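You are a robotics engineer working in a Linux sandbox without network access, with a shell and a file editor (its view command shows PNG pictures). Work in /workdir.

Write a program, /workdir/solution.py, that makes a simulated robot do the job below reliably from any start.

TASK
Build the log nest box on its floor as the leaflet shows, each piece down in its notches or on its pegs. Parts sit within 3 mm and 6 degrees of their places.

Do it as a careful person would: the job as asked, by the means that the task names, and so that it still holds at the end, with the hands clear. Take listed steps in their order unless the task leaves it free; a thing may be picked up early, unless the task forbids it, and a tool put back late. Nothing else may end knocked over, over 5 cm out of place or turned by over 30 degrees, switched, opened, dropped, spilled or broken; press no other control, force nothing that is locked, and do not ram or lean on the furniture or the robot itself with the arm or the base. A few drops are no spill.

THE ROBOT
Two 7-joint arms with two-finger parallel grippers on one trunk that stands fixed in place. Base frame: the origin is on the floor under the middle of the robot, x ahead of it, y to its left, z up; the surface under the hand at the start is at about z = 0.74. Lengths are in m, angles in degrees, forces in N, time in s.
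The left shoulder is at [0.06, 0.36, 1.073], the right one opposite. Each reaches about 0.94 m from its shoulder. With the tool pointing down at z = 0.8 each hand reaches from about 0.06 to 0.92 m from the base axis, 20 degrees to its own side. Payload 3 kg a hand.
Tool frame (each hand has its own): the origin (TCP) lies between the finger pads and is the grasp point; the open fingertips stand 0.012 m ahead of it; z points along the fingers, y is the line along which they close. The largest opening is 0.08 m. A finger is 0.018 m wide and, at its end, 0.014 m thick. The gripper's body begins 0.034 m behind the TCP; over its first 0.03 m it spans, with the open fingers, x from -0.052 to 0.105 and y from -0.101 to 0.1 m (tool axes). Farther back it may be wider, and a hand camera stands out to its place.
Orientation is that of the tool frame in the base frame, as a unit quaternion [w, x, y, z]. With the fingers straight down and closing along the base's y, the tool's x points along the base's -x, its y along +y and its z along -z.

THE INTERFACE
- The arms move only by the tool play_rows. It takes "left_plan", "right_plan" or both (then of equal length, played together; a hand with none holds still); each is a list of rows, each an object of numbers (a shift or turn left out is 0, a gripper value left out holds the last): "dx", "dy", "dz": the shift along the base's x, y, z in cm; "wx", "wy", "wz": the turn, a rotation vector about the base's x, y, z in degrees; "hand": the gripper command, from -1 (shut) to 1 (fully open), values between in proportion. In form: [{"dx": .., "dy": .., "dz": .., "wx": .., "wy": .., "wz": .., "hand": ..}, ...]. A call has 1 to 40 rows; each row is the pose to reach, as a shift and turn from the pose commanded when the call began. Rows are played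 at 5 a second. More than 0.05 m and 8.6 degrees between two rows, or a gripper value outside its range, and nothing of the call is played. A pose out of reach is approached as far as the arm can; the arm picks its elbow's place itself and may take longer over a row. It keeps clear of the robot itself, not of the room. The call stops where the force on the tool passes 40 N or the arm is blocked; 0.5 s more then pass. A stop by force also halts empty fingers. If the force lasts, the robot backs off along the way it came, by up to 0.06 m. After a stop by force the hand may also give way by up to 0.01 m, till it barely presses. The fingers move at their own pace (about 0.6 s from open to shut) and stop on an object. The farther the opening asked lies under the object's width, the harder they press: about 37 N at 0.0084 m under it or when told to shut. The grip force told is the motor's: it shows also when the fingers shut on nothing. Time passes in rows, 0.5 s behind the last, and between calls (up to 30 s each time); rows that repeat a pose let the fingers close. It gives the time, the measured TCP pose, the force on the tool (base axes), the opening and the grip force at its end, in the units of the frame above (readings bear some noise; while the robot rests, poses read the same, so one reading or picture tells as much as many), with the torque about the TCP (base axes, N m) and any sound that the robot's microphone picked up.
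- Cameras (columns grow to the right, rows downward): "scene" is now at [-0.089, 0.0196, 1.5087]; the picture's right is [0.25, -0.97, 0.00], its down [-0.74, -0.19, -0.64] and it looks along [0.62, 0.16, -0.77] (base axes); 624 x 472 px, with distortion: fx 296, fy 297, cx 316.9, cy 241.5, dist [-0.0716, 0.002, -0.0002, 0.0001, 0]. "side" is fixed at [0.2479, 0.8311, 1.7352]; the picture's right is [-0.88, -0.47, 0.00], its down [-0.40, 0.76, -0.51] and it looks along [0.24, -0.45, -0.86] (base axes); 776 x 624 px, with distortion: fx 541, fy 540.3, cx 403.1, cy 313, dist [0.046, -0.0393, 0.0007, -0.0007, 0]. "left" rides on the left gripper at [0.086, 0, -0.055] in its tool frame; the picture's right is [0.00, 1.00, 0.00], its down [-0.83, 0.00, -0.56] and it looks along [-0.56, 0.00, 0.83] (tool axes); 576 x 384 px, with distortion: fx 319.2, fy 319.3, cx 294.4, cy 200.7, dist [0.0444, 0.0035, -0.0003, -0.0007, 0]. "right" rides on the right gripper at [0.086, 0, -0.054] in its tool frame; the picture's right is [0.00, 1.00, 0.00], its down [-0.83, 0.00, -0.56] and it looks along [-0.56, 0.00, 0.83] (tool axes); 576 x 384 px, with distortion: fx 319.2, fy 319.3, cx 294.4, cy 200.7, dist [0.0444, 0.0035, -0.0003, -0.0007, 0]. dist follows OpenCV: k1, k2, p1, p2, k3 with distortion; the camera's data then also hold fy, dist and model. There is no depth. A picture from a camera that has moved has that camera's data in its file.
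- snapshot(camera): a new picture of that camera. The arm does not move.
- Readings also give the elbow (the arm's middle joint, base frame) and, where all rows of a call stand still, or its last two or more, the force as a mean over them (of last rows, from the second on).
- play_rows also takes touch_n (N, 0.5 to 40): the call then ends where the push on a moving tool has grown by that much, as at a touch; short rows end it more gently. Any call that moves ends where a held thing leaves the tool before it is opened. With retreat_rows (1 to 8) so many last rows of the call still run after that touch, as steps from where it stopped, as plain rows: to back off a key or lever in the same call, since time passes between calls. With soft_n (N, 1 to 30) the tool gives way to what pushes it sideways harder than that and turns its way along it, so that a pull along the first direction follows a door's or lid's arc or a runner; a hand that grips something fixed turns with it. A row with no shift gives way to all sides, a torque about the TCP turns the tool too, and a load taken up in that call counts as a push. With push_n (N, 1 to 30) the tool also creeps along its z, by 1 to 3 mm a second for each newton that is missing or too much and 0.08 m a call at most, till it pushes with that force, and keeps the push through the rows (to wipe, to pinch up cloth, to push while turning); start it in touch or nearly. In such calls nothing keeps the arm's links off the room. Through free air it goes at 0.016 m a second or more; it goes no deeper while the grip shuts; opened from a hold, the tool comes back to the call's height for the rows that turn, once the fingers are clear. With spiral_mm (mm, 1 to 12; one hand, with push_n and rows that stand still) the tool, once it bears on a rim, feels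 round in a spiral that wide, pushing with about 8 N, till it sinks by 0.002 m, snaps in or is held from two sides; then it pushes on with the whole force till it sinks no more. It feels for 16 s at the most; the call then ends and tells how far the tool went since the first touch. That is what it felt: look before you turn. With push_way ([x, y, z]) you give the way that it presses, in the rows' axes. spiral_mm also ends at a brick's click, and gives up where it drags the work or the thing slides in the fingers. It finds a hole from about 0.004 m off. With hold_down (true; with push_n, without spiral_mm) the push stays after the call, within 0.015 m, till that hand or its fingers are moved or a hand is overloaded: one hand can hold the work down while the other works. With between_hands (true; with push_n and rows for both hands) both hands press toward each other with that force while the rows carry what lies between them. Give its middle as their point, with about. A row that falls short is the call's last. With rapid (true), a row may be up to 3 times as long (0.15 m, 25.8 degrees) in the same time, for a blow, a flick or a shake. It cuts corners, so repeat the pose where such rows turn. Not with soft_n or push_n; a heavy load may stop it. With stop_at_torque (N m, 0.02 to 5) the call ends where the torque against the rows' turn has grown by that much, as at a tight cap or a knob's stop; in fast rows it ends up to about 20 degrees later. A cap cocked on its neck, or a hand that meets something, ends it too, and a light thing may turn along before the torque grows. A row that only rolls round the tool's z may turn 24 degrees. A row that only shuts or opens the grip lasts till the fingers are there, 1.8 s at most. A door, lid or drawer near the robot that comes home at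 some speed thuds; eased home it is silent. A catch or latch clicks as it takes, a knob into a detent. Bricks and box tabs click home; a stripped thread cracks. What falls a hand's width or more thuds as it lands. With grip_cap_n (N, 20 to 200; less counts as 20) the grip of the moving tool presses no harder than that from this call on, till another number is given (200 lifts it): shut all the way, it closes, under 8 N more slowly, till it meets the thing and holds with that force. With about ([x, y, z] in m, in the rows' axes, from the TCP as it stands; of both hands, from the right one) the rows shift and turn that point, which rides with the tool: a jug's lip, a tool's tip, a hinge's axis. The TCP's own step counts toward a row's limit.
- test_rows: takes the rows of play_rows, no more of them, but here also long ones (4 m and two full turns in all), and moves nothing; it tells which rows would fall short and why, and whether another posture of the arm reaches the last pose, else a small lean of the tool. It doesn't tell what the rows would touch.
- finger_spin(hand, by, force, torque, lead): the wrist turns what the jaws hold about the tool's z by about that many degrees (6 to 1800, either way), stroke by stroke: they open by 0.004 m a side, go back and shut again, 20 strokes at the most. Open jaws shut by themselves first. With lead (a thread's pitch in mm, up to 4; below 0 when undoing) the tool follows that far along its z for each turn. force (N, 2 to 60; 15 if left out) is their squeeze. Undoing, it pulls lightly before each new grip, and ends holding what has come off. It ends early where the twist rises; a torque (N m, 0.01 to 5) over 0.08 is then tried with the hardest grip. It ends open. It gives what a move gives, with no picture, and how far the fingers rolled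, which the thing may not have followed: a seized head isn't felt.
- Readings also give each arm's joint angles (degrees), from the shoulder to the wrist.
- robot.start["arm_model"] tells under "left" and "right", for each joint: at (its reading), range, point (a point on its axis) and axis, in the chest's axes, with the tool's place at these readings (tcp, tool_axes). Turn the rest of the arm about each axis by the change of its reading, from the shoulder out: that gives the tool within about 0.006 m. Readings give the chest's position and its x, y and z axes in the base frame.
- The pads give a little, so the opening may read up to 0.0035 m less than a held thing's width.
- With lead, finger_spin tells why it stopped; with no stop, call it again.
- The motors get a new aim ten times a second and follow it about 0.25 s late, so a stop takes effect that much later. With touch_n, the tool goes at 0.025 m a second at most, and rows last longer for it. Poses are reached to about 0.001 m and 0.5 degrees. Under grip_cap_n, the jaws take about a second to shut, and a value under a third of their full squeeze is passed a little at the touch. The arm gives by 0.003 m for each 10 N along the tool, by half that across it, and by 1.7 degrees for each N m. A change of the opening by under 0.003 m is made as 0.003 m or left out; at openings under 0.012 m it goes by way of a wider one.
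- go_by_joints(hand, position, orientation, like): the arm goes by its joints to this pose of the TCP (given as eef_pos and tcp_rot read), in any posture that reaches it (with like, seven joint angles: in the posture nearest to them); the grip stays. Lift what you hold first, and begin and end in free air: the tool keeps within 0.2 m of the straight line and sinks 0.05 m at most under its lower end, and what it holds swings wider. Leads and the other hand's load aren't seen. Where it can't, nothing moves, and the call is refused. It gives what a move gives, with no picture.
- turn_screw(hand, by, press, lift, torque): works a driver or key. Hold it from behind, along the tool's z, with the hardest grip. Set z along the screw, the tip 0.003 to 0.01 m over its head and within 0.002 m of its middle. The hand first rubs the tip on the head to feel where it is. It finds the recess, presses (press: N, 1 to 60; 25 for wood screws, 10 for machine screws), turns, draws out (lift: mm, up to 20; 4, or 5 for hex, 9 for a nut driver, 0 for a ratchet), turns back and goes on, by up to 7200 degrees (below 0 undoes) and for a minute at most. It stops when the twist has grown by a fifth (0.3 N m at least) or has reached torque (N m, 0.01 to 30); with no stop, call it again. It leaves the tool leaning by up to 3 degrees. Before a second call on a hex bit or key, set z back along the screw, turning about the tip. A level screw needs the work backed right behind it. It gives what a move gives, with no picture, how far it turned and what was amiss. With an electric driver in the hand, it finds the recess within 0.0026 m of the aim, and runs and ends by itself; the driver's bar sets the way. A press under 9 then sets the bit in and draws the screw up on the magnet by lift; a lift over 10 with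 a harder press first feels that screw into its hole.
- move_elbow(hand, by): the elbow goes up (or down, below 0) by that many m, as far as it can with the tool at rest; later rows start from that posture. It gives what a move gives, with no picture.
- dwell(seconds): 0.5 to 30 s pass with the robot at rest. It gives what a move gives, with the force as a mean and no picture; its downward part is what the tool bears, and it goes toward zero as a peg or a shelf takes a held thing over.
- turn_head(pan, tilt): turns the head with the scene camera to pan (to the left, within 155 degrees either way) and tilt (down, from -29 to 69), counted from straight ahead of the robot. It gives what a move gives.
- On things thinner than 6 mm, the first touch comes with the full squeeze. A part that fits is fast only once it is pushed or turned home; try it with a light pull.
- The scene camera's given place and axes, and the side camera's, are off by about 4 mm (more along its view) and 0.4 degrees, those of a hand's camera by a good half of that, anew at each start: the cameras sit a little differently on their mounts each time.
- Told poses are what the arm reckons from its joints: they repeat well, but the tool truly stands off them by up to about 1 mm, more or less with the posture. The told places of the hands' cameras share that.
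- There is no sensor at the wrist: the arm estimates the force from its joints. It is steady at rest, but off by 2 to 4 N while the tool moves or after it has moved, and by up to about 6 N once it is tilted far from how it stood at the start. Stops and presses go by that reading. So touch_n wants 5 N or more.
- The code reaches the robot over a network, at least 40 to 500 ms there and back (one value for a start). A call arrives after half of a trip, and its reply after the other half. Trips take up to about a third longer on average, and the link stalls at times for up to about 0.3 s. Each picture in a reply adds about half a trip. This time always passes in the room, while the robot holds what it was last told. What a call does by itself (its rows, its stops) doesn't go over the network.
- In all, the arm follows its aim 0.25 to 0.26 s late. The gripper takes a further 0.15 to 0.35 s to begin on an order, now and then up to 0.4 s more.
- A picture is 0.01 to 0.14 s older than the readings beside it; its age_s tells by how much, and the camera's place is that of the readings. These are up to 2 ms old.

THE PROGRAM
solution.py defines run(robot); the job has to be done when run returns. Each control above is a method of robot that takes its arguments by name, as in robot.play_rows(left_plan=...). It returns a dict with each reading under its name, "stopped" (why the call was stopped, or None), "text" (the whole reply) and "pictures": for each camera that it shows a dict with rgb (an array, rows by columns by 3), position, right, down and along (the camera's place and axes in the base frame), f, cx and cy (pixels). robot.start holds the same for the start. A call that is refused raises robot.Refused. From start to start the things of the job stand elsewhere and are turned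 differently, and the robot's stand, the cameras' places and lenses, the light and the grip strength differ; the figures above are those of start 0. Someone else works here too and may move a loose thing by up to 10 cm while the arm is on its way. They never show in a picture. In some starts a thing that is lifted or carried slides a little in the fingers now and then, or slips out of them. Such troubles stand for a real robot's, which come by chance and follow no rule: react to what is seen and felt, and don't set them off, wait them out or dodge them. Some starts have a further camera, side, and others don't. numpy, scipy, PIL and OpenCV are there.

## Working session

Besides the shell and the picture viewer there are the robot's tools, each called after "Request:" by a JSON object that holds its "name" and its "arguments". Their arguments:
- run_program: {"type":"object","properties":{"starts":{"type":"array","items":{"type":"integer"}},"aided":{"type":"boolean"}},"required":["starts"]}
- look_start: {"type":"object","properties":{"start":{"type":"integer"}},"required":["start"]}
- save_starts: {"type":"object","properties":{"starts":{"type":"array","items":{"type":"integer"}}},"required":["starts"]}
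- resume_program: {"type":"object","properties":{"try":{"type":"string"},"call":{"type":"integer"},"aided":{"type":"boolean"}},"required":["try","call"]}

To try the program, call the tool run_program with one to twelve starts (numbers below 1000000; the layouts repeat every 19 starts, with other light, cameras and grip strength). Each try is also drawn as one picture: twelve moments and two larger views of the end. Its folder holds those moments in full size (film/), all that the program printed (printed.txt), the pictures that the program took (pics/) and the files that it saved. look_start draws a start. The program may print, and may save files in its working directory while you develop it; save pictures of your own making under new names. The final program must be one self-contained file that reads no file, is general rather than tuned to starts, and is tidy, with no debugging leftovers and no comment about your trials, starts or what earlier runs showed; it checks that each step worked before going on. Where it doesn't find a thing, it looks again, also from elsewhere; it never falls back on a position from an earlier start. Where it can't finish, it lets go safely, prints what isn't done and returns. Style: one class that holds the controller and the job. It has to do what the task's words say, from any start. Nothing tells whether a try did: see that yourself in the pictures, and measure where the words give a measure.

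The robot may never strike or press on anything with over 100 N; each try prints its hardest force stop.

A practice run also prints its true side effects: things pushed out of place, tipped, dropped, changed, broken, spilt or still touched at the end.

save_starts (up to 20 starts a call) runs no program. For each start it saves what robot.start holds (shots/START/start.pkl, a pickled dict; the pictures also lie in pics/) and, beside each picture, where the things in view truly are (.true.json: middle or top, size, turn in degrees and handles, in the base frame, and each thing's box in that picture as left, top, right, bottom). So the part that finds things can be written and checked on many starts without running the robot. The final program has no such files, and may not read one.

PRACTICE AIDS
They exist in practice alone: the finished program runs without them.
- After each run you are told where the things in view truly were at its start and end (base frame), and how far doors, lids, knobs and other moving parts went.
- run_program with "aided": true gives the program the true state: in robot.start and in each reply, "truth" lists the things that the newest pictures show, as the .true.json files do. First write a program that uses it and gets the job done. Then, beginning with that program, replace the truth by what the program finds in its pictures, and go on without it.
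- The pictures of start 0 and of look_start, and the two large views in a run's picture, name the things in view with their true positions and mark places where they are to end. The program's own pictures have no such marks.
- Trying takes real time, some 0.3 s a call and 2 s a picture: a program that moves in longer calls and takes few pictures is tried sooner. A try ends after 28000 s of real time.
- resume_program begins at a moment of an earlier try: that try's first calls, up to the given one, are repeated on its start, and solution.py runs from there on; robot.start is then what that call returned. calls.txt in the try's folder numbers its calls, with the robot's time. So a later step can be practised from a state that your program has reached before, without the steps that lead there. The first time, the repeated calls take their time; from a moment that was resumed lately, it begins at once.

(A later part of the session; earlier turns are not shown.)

Request:
{"name": "run_program", "arguments": {"starts": [102,106,107,108,109,110,111,112,113,114,115,116]}}

```text
start 102: the program ran to its end; ended at 1364 s after 529 calls; force stops 0; side effects: none; picture: runs/046_start102/film.png
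truly, at the start (base frame, m): nest box floor middle [0.404, 0.238, 0.755], turned 91.0 degrees; long notched log middle [0.262, 0.513, 0.751], turned -91.0 degrees; long notched log middle [0.321, 0.486, 0.751], turned -91.0 degrees; short notched log middle [0.263, 0.102, 0.751], turned 102.0 degrees; short notched log middle [0.318, 0.022, 0.751], turned -91.0 degrees; long notched log middle [0.368, 0.477, 0.751], turned -92.0 degrees; long notched log middle [0.436, 0.498, 0.751], turned -91.0 degrees; short notched log middle [0.395, -0.267, 0.751], turned 3.0 degrees; short notched log middle [0.41, 0.023, 0.751], turned -63.0 degrees; long notched log middle [0.483, 0.507, 0.751], turned -86.0 degrees; long notched log middle [0.531, 0.424, 0.751], turned -91.0 degrees; short notched log middle [0.485, 0.035, 0.751], turned -90.0 degrees; short notched log middle [0.535, 0.035, 0.751], turned -90.0 degrees; long notched log middle [0.591, 0.466, 0.751], turned -78.0 degrees; long notched log middle [0.682, 0.452, 0.751], turned 84.0 degrees; holed gable middle [0.66, -0.174, 0.771], turned -91.0 degrees
truly, at the end (base frame, m): nest box floor middle [0.404, 0.238, 0.755], turned 91.0 degrees; long notched log middle [0.452, 0.239, 0.815], turned -89.0 degrees; long notched log middle [0.356, 0.237, 0.793], turned 91.0 degrees; short notched log middle [0.402, 0.304, 0.827], turned 1.0 degrees; short notched log middle [0.405, 0.172, 0.827], turned -179.0 degrees; long notched log middle [0.356, 0.237, 0.815], turned 91.0 degrees; long notched log middle [0.452, 0.239, 0.793], turned 91.0 degrees; short notched log middle [0.402, 0.304, 0.804], turned 1.0 degrees; short notched log middle [0.405, 0.172, 0.782], turned 1.0 degrees; long notched log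 middle [0.452, 0.24, 0.838], turned 91.0 degrees; long notched log middle [0.452, 0.239, 0.771], turned 91.0 degrees; short notched log middle [0.402, 0.304, 0.782], turned 1.0 degrees; short notched log middle [0.405, 0.172, 0.804], turned 1.0 degrees; long notched log middle [0.356, 0.237, 0.771], turned 91.0 degrees; long notched log middle [0.356, 0.238, 0.838], turned -89.0 degrees; holed gable middle [0.402, 0.305, 0.869], turned -89.0 degrees
[63] Piece 2: the long log left the fingers.
[163] Piece 6: the left fingers did not close on their part.
[343] Piece 13: the long log left the fingers.
[529] The nest box is built.
built 20 real 1306

start 106: the program ran to its end; ended at 1063 s after 472 calls; force stops 0; side effects: none; picture: runs/046_start106/film.png
truly, at the start (base frame, m): nest box floor middle [0.423, 0.147, 0.755], turned 92.0 degrees; long notched log middle [0.321, 0.393, 0.751], turned -92.0 degrees; long notched log middle [0.379, 0.401, 0.751], turned -84.0 degrees; short notched log middle [0.343, -0.06, 0.751], turned -90.0 degrees; short notched log middle [0.398, -0.077, 0.751], turned -90.0 degrees; long notched log middle [0.436, 0.423, 0.751], turned -84.0 degrees; long notched log middle [0.488, 0.396, 0.751], turned -93.0 degrees; short notched log middle [0.464, -0.074, 0.751], turned -89.0 degrees; short notched log middle [0.297, -0.032, 0.751], turned -92.0 degrees; long notched log middle [0.541, 0.401, 0.751], turned -92.0 degrees; long notched log middle [0.593, 0.414, 0.751], turned -89.0 degrees; short notched log middle [0.79, -0.111, 0.751], turned 84.0 degrees; short notched log middle [0.452, -0.369, 0.751], turned 55.0 degrees; long notched log middle [0.647, 0.402, 0.751], turned -99.0 degrees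; long notched log middle [0.752, 0.491, 0.751], turned 90.0 degrees; holed gable middle [0.528, -0.137, 0.771], turned -180.0 degrees
truly, at the end (base frame, m): nest box floor middle [0.423, 0.147, 0.755], turned 92.0 degrees; long notched log middle [0.375, 0.145, 0.815], turned -88.0 degrees; long notched log middle [0.47, 0.148, 0.838], turned -88.0 degrees; short notched log middle [0.425, 0.081, 0.804], turned -178.0 degrees; short notched log middle [0.425, 0.081, 0.782], turned 2.0 degrees; long notched log middle [0.471, 0.149, 0.771], turned -88.0 degrees; long notched log middle [0.375, 0.145, 0.771], turned 92.0 degrees; short notched log middle [0.421, 0.213, 0.782], turned 2.0 degrees; short notched log middle [0.421, 0.213, 0.804], turned 2.0 degrees; long notched log middle [0.471, 0.149, 0.793], turned 92.0 degrees; long notched log middle [0.375, 0.145, 0.793], turned -88.0 degrees; short notched log middle [0.425, 0.081, 0.827], turned 2.0 degrees; short notched log middle [0.421, 0.213, 0.827], turned 2.0 degrees; long notched log middle [0.471, 0.148, 0.815], turned 92.0 degrees; long notched log middle [0.375, 0.145, 0.838], turned 92.0 degrees; holed gable middle [0.421, 0.213, 0.869], turned -88.0 degrees
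[206] Piece 10: the long log does not sit in its place.
[245] Piece 10: the long log left the fingers.
[472] The nest box is built.
built 20 real 1158

start 107: the program ran to its end; ended at 1381 s after 581 calls; force stops 0; side effects: none; picture: runs/046_start107/film.png
truly, at the start (base frame, m): nest box floor middle [0.474, 0.168, 0.755], turned -179.0 degrees; long notched log middle [0.338, 0.372, 0.751], turned -91.0 degrees; long notched log middle [0.391, 0.416, 0.751], turned -94.0 degrees; short notched log middle [0.326, 0.006, 0.751], turned -92.0 degrees; short notched log middle [0.391, -0.011, 0.751], turned -94.0 degrees; long notched log middle [0.445, 0.437, 0.751], turned -90.0 degrees; long notched log middle [0.49, 0.418, 0.751], turned -90.0 degrees; short notched log middle [0.435, -0.015, 0.751], turned -90.0 degrees; short notched log middle [0.485, -0.011, 0.751], turned -95.0 degrees; long notched log middle [0.537, 0.45, 0.751], turned -85.0 degrees; long notched log middle [0.594, 0.445, 0.751], turned -88.0 degrees; short notched log middle [0.665, -0.047, 0.751], turned 61.0 degrees; short notched log middle [0.557, -0.011, 0.751], turned -85.0 degrees; long notched log middle [0.64, 0.384, 0.751], turned -88.0 degrees; long notched log middle [0.693, 0.416, 0.751], turned -94.0 degrees; holed gable middle [0.383, -0.287, 0.771], turned 46.0 degrees
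truly, at the end (base frame, m): nest box floor middle [0.474, 0.168, 0.755], turned -179.0 degrees; long notched log middle [0.475, 0.12, 0.771], turned -179.0 degrees; long notched log middle [0.475, 0.12, 0.815], turned 1.0 degrees; short notched log middle [0.54, 0.169, 0.804], turned -89.0 degrees; short notched log middle [0.408, 0.167, 0.804], turned -89.0 degrees; long notched log middle [0.475, 0.119, 0.838], turned -179.0 degrees; long notched log middle [0.474, 0.216, 0.815], turned -179.0 degrees; short notched log middle [0.54, 0.169, 0.827], turned -89.0 degrees; short notched log middle [0.408, 0.167, 0.782], turned -89.0 degrees; long notched log middle [0.473, 0.216, 0.771], turned -179.0 degrees; long notched log middle [0.474, 0.216, 0.793], turned -179.0 degrees; short notched log middle [0.408, 0.167, 0.827], turned 91.0 degrees; short notched log middle [0.54, 0.169, 0.782], turned -89.0 degrees; long notched log middle [0.475, 0.12, 0.793], turned -179.0 degrees; long notched log middle [0.473, 0.215, 0.838], turned 1.0 degrees; holed gable middle [0.408, 0.166, 0.869], turned 1.0 degrees
[47] Piece 1: the long log left the fingers.
[136] Piece 2: the left hand met something.
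[324] Piece 10: the long log left the fingers.
[581] The nest box is built.
built 20 real 1466

start 108: the program ran to its end; ended at 1159 s after 536 calls; force stops 0; side effects: none; picture: runs/046_start108/film.png
truly, at the start (base frame, m): nest box floor middle [0.622, 0.187, 0.755], turned -90.0 degrees; long notched log middle [0.442, 0.451, 0.751], turned -89.0 degrees; long notched log middle [0.498, 0.443, 0.751], turned -96.0 degrees; short notched log middle [0.441, 0.01, 0.751], turned -89.0 degrees; short notched log middle [0.487, 0.021, 0.751], turned -91.0 degrees; long notched log middle [0.547, 0.403, 0.751], turned 89.0 degrees; long notched log middle [0.585, 0.435, 0.751], turned -90.0 degrees; short notched log middle [0.535, -0.015, 0.751], turned -90.0 degrees; short notched log middle [0.456, 0.235, 0.751], turned -118.0 degrees; long notched log middle [0.639, 0.476, 0.751], turned -84.0 degrees; long notched log middle [0.694, 0.42, 0.751], turned -91.0 degrees; short notched log middle [0.608, -0.051, 0.751], turned -111.0 degrees; short notched log middle [0.678, -0.072, 0.751], turned -86.0 degrees; long notched log middle [0.742, 0.443, 0.751], turned -93.0 degrees; long notched log middle [0.838, 0.421, 0.751], turned -98.0 degrees; holed gable middle [0.732, -0.229, 0.771], turned -125.0 degrees
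truly, at the end (base frame, m): nest box floor middle [0.622, 0.187, 0.755], turned -90.0 degrees; long notched log middle [0.67, 0.188, 0.771], turned 90.0 degrees; long notched log middle [0.671, 0.187, 0.793], turned 90.0 degrees; short notched log middle [0.622, 0.253, 0.827], turned 0.0 degrees; short notched log middle [0.623, 0.121, 0.827], turned 0.0 degrees; long notched log middle [0.575, 0.187, 0.838], turned -89.0 degrees; long notched log middle [0.671, 0.187, 0.838], turned 91.0 degrees; short notched log middle [0.623, 0.121, 0.804], turned 0.0 degrees; short notched log middle [0.622, 0.253, 0.804], turned -180.0 degrees; long notched log middle [0.574, 0.187, 0.771], turned 90.0 degrees; long notched log middle [0.575, 0.186, 0.793], turned -90.0 degrees; short notched log middle [0.623, 0.121, 0.782], turned 1.0 degrees; short notched log middle [0.622, 0.253, 0.782], turned 1.0 degrees; long notched log middle [0.671, 0.188, 0.815], turned 91.0 degrees; long notched log middle [0.575, 0.187, 0.815], turned -89.0 degrees; holed gable middle [0.622, 0.253, 0.869], turned -90.0 degrees
[155] Piece 8: the short log left the fingers.
[383] Piece 17: the ridge left the fingers.
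[481] Piece 20: the chimney does not lie as expected.
[536] The nest box is built.
built 20 real 1428

start 109: the program ran to its end; ended at 964 s after 402 calls; force stops 0; side effects: none; picture: runs/046_start109/film.png
truly, at the start (base frame, m): nest box floor middle [0.352, 0.156, 0.755], turned 77.0 degrees; long notched log middle [0.277, 0.41, 0.751], turned -97.0 degrees; long notched log middle [0.335, 0.387, 0.751], turned -85.0 degrees; short notched log middle [0.281, -0.104, 0.751], turned 79.0 degrees; short notched log middle [0.335, -0.065, 0.751], turned -90.0 degrees; long notched log middle [0.385, 0.385, 0.751], turned -90.0 degrees; long notched log middle [0.435, 0.385, 0.751], turned -90.0 degrees; short notched log middle [0.382, -0.061, 0.751], turned -88.0 degrees; short notched log middle [0.446, -0.092, 0.751], turned -89.0 degrees; long notched log middle [0.479, 0.393, 0.751], turned -91.0 degrees; long notched log middle [0.533, 0.374, 0.751], turned -87.0 degrees; short notched log middle [0.485, -0.065, 0.751], turned -90.0 degrees; short notched log middle [0.531, -0.074, 0.751], turned -93.0 degrees; long notched log middle [0.578, 0.42, 0.751], turned -92.0 degrees; long notched log middle [0.763, 0.439, 0.751], turned -37.0 degrees; holed gable middle [0.573, -0.227, 0.771], turned -100.0 degrees
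truly, at the end (base frame, m): nest box floor middle [0.352, 0.157, 0.755], turned 77.0 degrees; long notched log middle [0.399, 0.146, 0.771], turned -103.0 degrees; long notched log middle [0.306, 0.167, 0.771], turned -103.0 degrees; short notched log middle [0.338, 0.092, 0.782], turned 167.0 degrees; short notched log middle [0.338, 0.092, 0.804], turned -12.0 degrees; long notched log middle [0.306, 0.167, 0.838], turned -102.0 degrees; long notched log middle [0.306, 0.167, 0.815], turned 78.0 degrees; short notched log middle [0.367, 0.221, 0.782], turned -13.0 degrees; short notched log middle [0.367, 0.221, 0.827], turned -12.0 degrees; long notched log middle [0.4, 0.146, 0.815], turned -102.0 degrees; long notched log middle [0.306, 0.167, 0.793], turned 78.0 degrees; short notched log middle [0.339, 0.092, 0.827], turned -12.0 degrees; short notched log middle [0.367, 0.221, 0.804], turned 168.0 degrees; long notched log middle [0.399, 0.146, 0.793], turned -102.0 degrees; long notched log middle [0.4, 0.147, 0.838], turned -102.0 degrees; holed gable middle [0.367, 0.222, 0.869], turned -102.0 degrees
[402] The nest box is built.
built 20 real 1043

start 110: the program ran to its end; ended at 978 s after 455 calls; force stops 0; side effects: none; picture: runs/046_start110/film.png
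truly, at the start (base frame, m): nest box floor middle [0.506, 0.141, 0.755], turned 162.0 degrees; long notched log middle [0.373, 0.386, 0.751], turned -91.0 degrees; long notched log middle [0.428, 0.386, 0.751], turned -93.0 degrees; short notched log middle [0.381, -0.075, 0.751], turned -85.0 degrees; short notched log middle [0.438, -0.075, 0.751], turned -88.0 degrees; long notched log middle [0.482, 0.366, 0.751], turned -87.0 degrees; long notched log middle [0.542, 0.388, 0.751], turned -91.0 degrees; short notched log middle [0.485, -0.065, 0.751], turned -90.0 degrees; short notched log middle [0.549, -0.077, 0.751], turned -90.0 degrees; long notched log middle [0.589, 0.41, 0.751], turned -90.0 degrees; long notched log middle [0.633, 0.398, 0.751], turned -89.0 degrees; short notched log middle [0.661, -0.32, 0.751], turned 76.0 degrees; short notched log middle [0.624, -0.074, 0.751], turned -112.0 degrees; long notched log middle [0.677, 0.365, 0.751], turned -87.0 degrees; long notched log middle [0.844, 0.347, 0.751], turned -165.0 degrees; holed gable middle [0.458, -0.222, 0.771], turned -108.0 degrees
truly, at the end (base frame, m): nest box floor middle [0.506, 0.141, 0.755], turned 162.0 degrees; long notched log middle [0.491, 0.096, 0.793], turned -18.0 degrees; long notched log middle [0.491, 0.096, 0.771], turned -18.0 degrees; short notched log middle [0.569, 0.121, 0.804], turned -108.0 degrees; short notched log middle [0.444, 0.163, 0.827], turned -108.0 degrees; long notched log middle [0.521, 0.187, 0.771], turned 162.0 degrees; long notched log middle [0.521, 0.187, 0.793], turned 162.0 degrees; short notched log middle [0.569, 0.122, 0.827], turned -108.0 degrees; short notched log middle [0.569, 0.121, 0.782], turned -108.0 degrees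; long notched log middle [0.522, 0.188, 0.838], turned 162.0 degrees; long notched log middle [0.491, 0.097, 0.815], turned -18.0 degrees; short notched log middle [0.444, 0.163, 0.804], turned 72.0 degrees; short notched log middle [0.444, 0.162, 0.782], turned -108.0 degrees; long notched log middle [0.521, 0.188, 0.815], turned 162.0 degrees; long notched log middle [0.492, 0.097, 0.838], turned 162.0 degrees; holed gable middle [0.444, 0.164, 0.869], turned -18.0 degrees
[190] Piece 10: the left hand met something.
[331] Piece 16: a ridge is no longer where it was.
[455] The nest box is built.
built 20 real 1067

start 111: the program ran to its end; ended at 1021 s after 429 calls; force stops 1, the hardest at 40 N; side effects: none; picture: runs/046_start111/film.png
truly, at the start (base frame, m): nest box floor middle [0.517, 0.168, 0.755], turned 174.0 degrees; long notched log middle [0.375, 0.504, 0.751], turned -93.0 degrees; long notched log middle [0.424, 0.385, 0.751], turned -89.0 degrees; short notched log middle [0.365, -0.042, 0.751], turned -91.0 degrees; short notched log middle [0.474, -0.055, 0.751], turned 103.0 degrees; long notched log middle [0.469, 0.394, 0.751], turned -93.0 degrees; long notched log middle [0.524, 0.422, 0.751], turned -88.0 degrees; short notched log middle [0.577, -0.36, 0.751], turned 80.0 degrees; short notched log middle [0.545, -0.061, 0.751], turned -88.0 degrees; long notched log middle [0.576, 0.426, 0.751], turned -84.0 degrees; long notched log middle [0.634, 0.401, 0.751], turned -95.0 degrees; short notched log middle [0.591, -0.037, 0.751], turned -92.0 degrees; short notched log middle [0.527, -0.168, 0.751], turned 177.0 degrees; long notched log middle [0.687, 0.39, 0.751], turned -93.0 degrees; long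 notched log middle [0.751, 0.357, 0.751], turned -85.0 degrees; holed gable middle [0.707, -0.109, 0.771], turned -67.0 degrees
truly, at the end (base frame, m): nest box floor middle [0.517, 0.168, 0.755], turned 174.0 degrees; long notched log middle [0.522, 0.216, 0.771], turned 174.0 degrees; long notched log middle [0.513, 0.12, 0.838], turned -5.0 degrees; short notched log middle [0.452, 0.175, 0.782], turned -96.0 degrees; short notched log middle [0.583, 0.162, 0.782], turned 84.0 degrees; long notched log middle [0.522, 0.216, 0.838], turned -5.0 degrees; long notched log middle [0.513, 0.12, 0.771], turned 174.0 degrees; short notched log middle [0.452, 0.174, 0.827], turned 85.0 degrees; short notched log middle [0.452, 0.175, 0.804], turned -95.0 degrees; long notched log middle [0.522, 0.216, 0.793], turned -6.0 degrees; long notched log middle [0.513, 0.121, 0.793], turned 174.0 degrees; short notched log middle [0.583, 0.162, 0.827], turned -95.0 degrees; short notched log middle [0.583, 0.162, 0.804], turned -96.0 degrees; long notched log middle [0.522, 0.216, 0.815], turned 174.0 degrees; long notched log middle [0.513, 0.12, 0.815], turned -6.0 degrees; holed gable middle [0.583, 0.162, 0.869], turned -5.0 degrees
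[43] Piece 1: the left hand met something.
[429] The nest box is built.
built 20 real 1068

start 112: the program ran to its end; ended at 948 s after 430 calls; force stops 0; side effects: none; picture: runs/046_start112/film.png
truly, at the start (base frame, m): nest box floor middle [0.571, 0.121, 0.755], turned -173.0 degrees; long notched log middle [0.417, 0.342, 0.751], turned -100.0 degrees; long notched log middle [0.478, 0.346, 0.751], turned -93.0 degrees; short notched log middle [0.434, -0.119, 0.751], turned -89.0 degrees; short notched log middle [0.485, -0.115, 0.751], turned -90.0 degrees; long notched log middle [0.531, 0.361, 0.751], turned 83.0 degrees; long notched log middle [0.585, 0.335, 0.751], turned -90.0 degrees; short notched log middle [0.501, -0.357, 0.751], turned -14.0 degrees; short notched log middle [0.621, -0.1, 0.751], turned -91.0 degrees; long notched log middle [0.647, 0.33, 0.751], turned -93.0 degrees; long notched log middle [0.694, 0.491, 0.751], turned 9.0 degrees; short notched log middle [0.555, -0.131, 0.751], turned 78.0 degrees; short notched log middle [0.686, -0.133, 0.751], turned -91.0 degrees; long notched log middle [0.754, 0.353, 0.751], turned -72.0 degrees; long notched log middle [0.834, 0.39, 0.751], turned -82.0 degrees; holed gable middle [0.499, -0.245, 0.771], turned -88.0 degrees
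truly, at the end (base frame, m): nest box floor middle [0.571, 0.121, 0.755], turned -173.0 degrees; long notched log middle [0.576, 0.074, 0.815], turned -173.0 degrees; long notched log middle [0.564, 0.169, 0.815], turned 7.0 degrees; short notched log middle [0.505, 0.113, 0.827], turned -83.0 degrees; short notched log middle [0.636, 0.13, 0.804], turned -83.0 degrees; long notched log middle [0.576, 0.074, 0.838], turned 7.0 degrees; long notched log middle [0.577, 0.073, 0.771], turned -173.0 degrees; short notched log middle [0.636, 0.13, 0.827], turned -83.0 degrees; short notched log middle [0.506, 0.113, 0.782], turned -83.0 degrees; long notched log middle [0.565, 0.169, 0.771], turned -173.0 degrees; long notched log middle [0.577, 0.073, 0.793], turned 7.0 degrees; short notched log middle [0.637, 0.129, 0.782], turned 97.0 degrees; short notched log middle [0.505, 0.113, 0.804], turned -83.0 degrees; long notched log middle [0.565, 0.169, 0.793], turned 7.0 degrees; long notched log middle [0.564, 0.169, 0.838], turned 7.0 degrees; holed gable middle [0.636, 0.13, 0.869], turned 7.0 degrees
[145] Piece 7: the short log left the fingers.
[430] The nest box is built.
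built 20 real 1037

start 113: the program ran to its end; ended at 1064 s after 481 calls; force stops 0; side effects: none; picture: runs/046_start113/film.png
truly, at the start (base frame, m): nest box floor middle [0.568, 0.19, 0.755], turned 168.0 degrees; long notched log middle [0.435, 0.414, 0.751], turned -95.0 degrees; long notched log middle [0.494, 0.45, 0.751], turned -89.0 degrees; short notched log middle [0.438, -0.011, 0.751], turned -86.0 degrees; short notched log middle [0.512, -0.016, 0.751], turned -89.0 degrees; long notched log middle [0.543, 0.415, 0.751], turned -93.0 degrees; long notched log middle [0.593, 0.416, 0.751], turned -90.0 degrees; short notched log middle [0.589, -0.28, 0.751], turned 0.0 degrees; short notched log middle [0.809, -0.062, 0.751], turned -87.0 degrees; long notched log middle [0.64, 0.422, 0.751], turned -86.0 degrees; long notched log middle [0.69, 0.427, 0.751], turned -93.0 degrees; short notched log middle [0.629, -0.1, 0.751], turned 86.0 degrees; short notched log middle [0.702, -0.03, 0.751], turned -83.0 degrees; long notched log middle [0.74, 0.435, 0.751], turned -90.0 degrees; long notched log middle [0.871, 0.445, 0.751], turned 94.0 degrees; holed gable middle [0.523, -0.168, 0.771], turned 128.0 degrees
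truly, at the end (base frame, m): nest box floor middle [0.568, 0.19, 0.755], turned 168.0 degrees; long notched log middle [0.578, 0.237, 0.771], turned 168.0 degrees; long notched log middle [0.578, 0.237, 0.838], turned 168.0 degrees; short notched log middle [0.504, 0.204, 0.782], turned -102.0 degrees; short notched log middle [0.633, 0.177, 0.782], turned -102.0 degrees; long notched log middle [0.559, 0.143, 0.815], turned -12.0 degrees; long notched log middle [0.559, 0.143, 0.771], turned 168.0 degrees; short notched log middle [0.504, 0.203, 0.804], turned 78.0 degrees; short notched log middle [0.503, 0.203, 0.827], turned -102.0 degrees; long notched log middle [0.578, 0.237, 0.793], turned -12.0 degrees; long notched log middle [0.559, 0.143, 0.793], turned 168.0 degrees; short notched log middle [0.633, 0.177, 0.827], turned 78.0 degrees; short notched log middle [0.633, 0.177, 0.804], turned -102.0 degrees; long notched log middle [0.578, 0.237, 0.815], turned 169.0 degrees; long notched log middle [0.558, 0.143, 0.838], turned 168.0 degrees; holed gable middle [0.632, 0.177, 0.869], turned -12.0 degrees
[244] Piece 12: the short log does not lie as expected.
[481] The nest box is built.
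built 20 real 1151

start 114: the program ran to its end; ended at 1136 s after 463 calls; force stops 0; side effects: none; picture: runs/046_start114/film.png
truly, at the start (base frame, m): nest box floor middle [0.543, 0.223, 0.755], turned -179.0 degrees; long notched log middle [0.367, 0.389, 0.751], turned -95.0 degrees; long notched log middle [0.43, 0.433, 0.751], turned -92.0 degrees; short notched log middle [0.413, 0.009, 0.751], turned 53.0 degrees; short notched log middle [0.758, -0.043, 0.751], turned -83.0 degrees; long notched log middle [0.482, 0.431, 0.751], turned -84.0 degrees; long notched log middle [0.538, 0.452, 0.751], turned -87.0 degrees; short notched log middle [0.5, 0.0, 0.751], turned 93.0 degrees; short notched log middle [0.562, -0.006, 0.751], turned -94.0 degrees; long notched log middle [0.585, 0.435, 0.751], turned -90.0 degrees; long notched log middle [0.636, 0.469, 0.751], turned 81.0 degrees; short notched log middle [0.513, -0.269, 0.751], turned -1.0 degrees; short notched log middle [0.621, 0.003, 0.751], turned -98.0 degrees; long notched log middle [0.685, 0.435, 0.751], turned -90.0 degrees; long notched log middle [0.767, 0.409, 0.751], turned 116.0 degrees; holed gable middle [0.468, -0.116, 0.771], turned -88.0 degrees
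truly, at the end (base frame, m): nest box floor middle [0.543, 0.223, 0.755], turned -179.0 degrees; long notched log middle [0.542, 0.271, 0.838], turned 1.0 degrees; long notched log middle [0.543, 0.271, 0.771], turned -179.0 degrees; short notched log middle [0.477, 0.222, 0.782], turned 91.0 degrees; short notched log middle [0.477, 0.222, 0.827], turned -89.0 degrees; long notched log middle [0.545, 0.175, 0.771], turned -179.0 degrees; long notched log middle [0.542, 0.271, 0.793], turned 1.0 degrees; short notched log middle [0.609, 0.224, 0.782], turned 91.0 degrees; short notched log middle [0.478, 0.222, 0.804], turned 91.0 degrees; long notched log middle [0.544, 0.176, 0.815], turned 1.0 degrees; long notched log middle [0.543, 0.272, 0.815], turned 1.0 degrees; short notched log middle [0.609, 0.225, 0.827], turned -89.0 degrees; short notched log middle [0.61, 0.225, 0.804], turned -89.0 degrees; long notched log middle [0.544, 0.175, 0.793], turned -179.0 degrees; long notched log middle [0.544, 0.175, 0.838], turned -179.0 degrees; holed gable middle [0.609, 0.224, 0.869], turned -179.0 degrees
[155] Piece 7: the left fingers did not close on their part.
[463] The nest box is built.
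built 20 real 1170

start 115: the program ran to its end; ended at 993 s after 396 calls; force stops 0; side effects: none; picture: runs/046_start115/film.png
truly, at the start (base frame, m): nest box floor middle [0.532, 0.249, 0.755], turned -4.0 degrees; long notched log middle [0.432, 0.498, 0.751], turned -94.0 degrees; long notched log middle [0.485, 0.485, 0.751], turned -90.0 degrees; short notched log middle [0.432, 0.02, 0.751], turned -85.0 degrees; short notched log middle [0.485, 0.021, 0.751], turned -85.0 degrees; long notched log middle [0.534, 0.482, 0.751], turned -87.0 degrees; long notched log middle [0.585, 0.485, 0.751], turned -90.0 degrees; short notched log middle [0.535, 0.05, 0.751], turned -89.0 degrees; short notched log middle [0.592, 0.04, 0.751], turned -91.0 degrees; long notched log middle [0.628, 0.53, 0.751], turned -89.0 degrees; long notched log middle [0.687, 0.453, 0.751], turned -91.0 degrees; short notched log middle [0.635, 0.035, 0.751], turned -90.0 degrees; short notched log middle [0.69, 0.004, 0.751], turned -81.0 degrees; long notched log middle [0.768, 0.475, 0.751], turned 82.0 degrees; long notched log middle [0.785, 0.632, 0.751], turned -168.0 degrees; holed gable middle [0.63, -0.245, 0.771], turned -129.0 degrees
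truly, at the end (base frame, m): nest box floor middle [0.532, 0.249, 0.755], turned -4.0 degrees; long notched log middle [0.529, 0.201, 0.793], turned 176.0 degrees; long notched log middle [0.535, 0.297, 0.815], turned 176.0 degrees; short notched log middle [0.598, 0.245, 0.804], turned -94.0 degrees; short notched log middle [0.467, 0.253, 0.782], turned -94.0 degrees; long notched log middle [0.529, 0.201, 0.815], turned -4.0 degrees; long notched log middle [0.536, 0.296, 0.838], turned 176.0 degrees; short notched log middle [0.598, 0.245, 0.782], turned -94.0 degrees; short notched log middle [0.467, 0.253, 0.827], turned -94.0 degrees; long notched log middle [0.529, 0.201, 0.838], turned 176.0 degrees; long notched log middle [0.536, 0.297, 0.771], turned 176.0 degrees; short notched log middle [0.598, 0.244, 0.827], turned -94.0 degrees; short notched log middle [0.467, 0.253, 0.804], turned -94.0 degrees; long notched log middle [0.529, 0.201, 0.771], turned -4.0 degrees; long notched log middle [0.536, 0.297, 0.793], turned 176.0 degrees; holed gable middle [0.467, 0.253, 0.869], turned -4.0 degrees
[396] The nest box is built.
built 20 real 1065

start 116: the program ran to its end; ended at 1301 s after 553 calls; force stops 0; side effects: none; picture: runs/046_start116/film.png
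truly, at the start (base frame, m): nest box floor middle [0.573, 0.088, 0.755], turned -6.0 degrees; long notched log middle [0.425, 0.402, 0.751], turned -94.0 degrees; long notched log middle [0.484, 0.337, 0.751], turned -94.0 degrees; short notched log middle [0.48, -0.073, 0.751], turned -12.0 degrees; short notched log middle [0.414, 0.09, 0.751], turned 94.0 degrees; long notched log middle [0.539, 0.344, 0.751], turned -89.0 degrees; long notched log middle [0.585, 0.335, 0.751], turned -90.0 degrees; short notched log middle [0.709, -0.126, 0.751], turned -112.0 degrees; short notched log middle [0.592, -0.144, 0.751], turned -89.0 degrees; long notched log middle [0.636, 0.301, 0.751], turned -93.0 degrees; long notched log middle [0.687, 0.334, 0.751], turned -87.0 degrees; short notched log middle [0.635, -0.115, 0.751], turned -90.0 degrees; short notched log middle [0.844, -0.183, 0.751], turned 118.0 degrees; long notched log middle [0.741, 0.343, 0.751], turned -87.0 degrees; long notched log middle [0.804, 0.32, 0.751], turned -89.0 degrees; holed gable middle [0.55, -0.283, 0.771], turned -85.0 degrees
truly, at the end (base frame, m): nest box floor middle [0.573, 0.088, 0.755], turned -6.0 degrees; long notched log middle [0.568, 0.04, 0.771], turned 174.0 degrees; long notched log middle [0.578, 0.135, 0.771], turned 174.0 degrees; short notched log middle [0.508, 0.095, 0.782], turned 84.0 degrees; short notched log middle [0.639, 0.081, 0.782], turned 84.0 degrees; long notched log middle [0.578, 0.136, 0.838], turned -6.0 degrees; long notched log middle [0.568, 0.04, 0.815], turned -6.0 degrees; short notched log middle [0.639, 0.081, 0.804], turned -96.0 degrees; short notched log middle [0.639, 0.081, 0.827], turned -96.0 degrees; long notched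 log middle [0.578, 0.136, 0.793], turned -6.0 degrees; long notched log middle [0.568, 0.04, 0.793], turned -6.0 degrees; short notched log middle [0.507, 0.095, 0.804], turned -96.0 degrees; short notched log middle [0.507, 0.095, 0.827], turned -96.0 degrees; long notched log middle [0.578, 0.136, 0.815], turned -6.0 degrees; long notched log middle [0.568, 0.041, 0.838], turned -6.0 degrees; holed gable middle [0.639, 0.081, 0.869], turned -6.0 degrees
[243] Piece 12: the short log left the fingers.
[317] Piece 12: the short log left the fingers.
[482] Piece 19: the roof left the fingers.
[553] The nest box is built.
built 20 real 1312
```

```bash
cd /workdir; ls; ls runs | tail -5; wc -l src/*; cat dev/ev.sh; cat dev/ends.py
```

```text
alltrue.txt
dev
exp
pics
runs
shots
solution.py
src
src_old1
src_old2
src_old3
src_old4
src_old5
src_old6
src_old7
start0
v
046_start112
046_start113
046_start114
046_start115
046_start116
  271 src/a_shapes.py
  426 src/b_vision.py
  126 src/c_arm.py
  231 src/d_job.py
  579 src/e_job.py
  139 src/z_dev.py
 1772 total
for d in "$@"; do echo "#### $d"; grep -E "PRINT|survey|fallen|STOP|TEST|DROP|low elbow|fetch|shove|hand_over|Traceback|Error" $d/log.txt | grep -v "changed by as much" | sed 's/the commanded pose is now the measured one//; s/(the readings are from after the stop)//; s/  */ /g; s/survey from [0-9]* \(house [0-9]*\) {[^}]*}/survey \1/' | cut -c1-200; done
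# the program's own last close picture of each run, with the model drawn at the nominal places
from kit import *
ims=[]
for d in sys.argv[1:]:
    fs=sorted(glob.glob(d+'/pics/*.png'),key=lambda f:int(os.path.basename(f).split('_')[0]))
    a=cv2.resize(np.array(Image.open(fs[-1]).convert('RGB')),(576,384)); b=np.array(Image.open(sorted(glob.glob(d+'/film/*.png'))[-1]).convert('RGB'))
    b=cv2.resize(b,(int(b.shape[1]*384/b.shape[0]),384)); b=cv2.resize(b,(512,384))
    im=np.hstack([a,b]); cv2.putText(im,d.split('/')[-1],(8,22),0,.7,(255,255,255),2); ims.append(im)
tile(ims,2,'v/a.png',.85)
```

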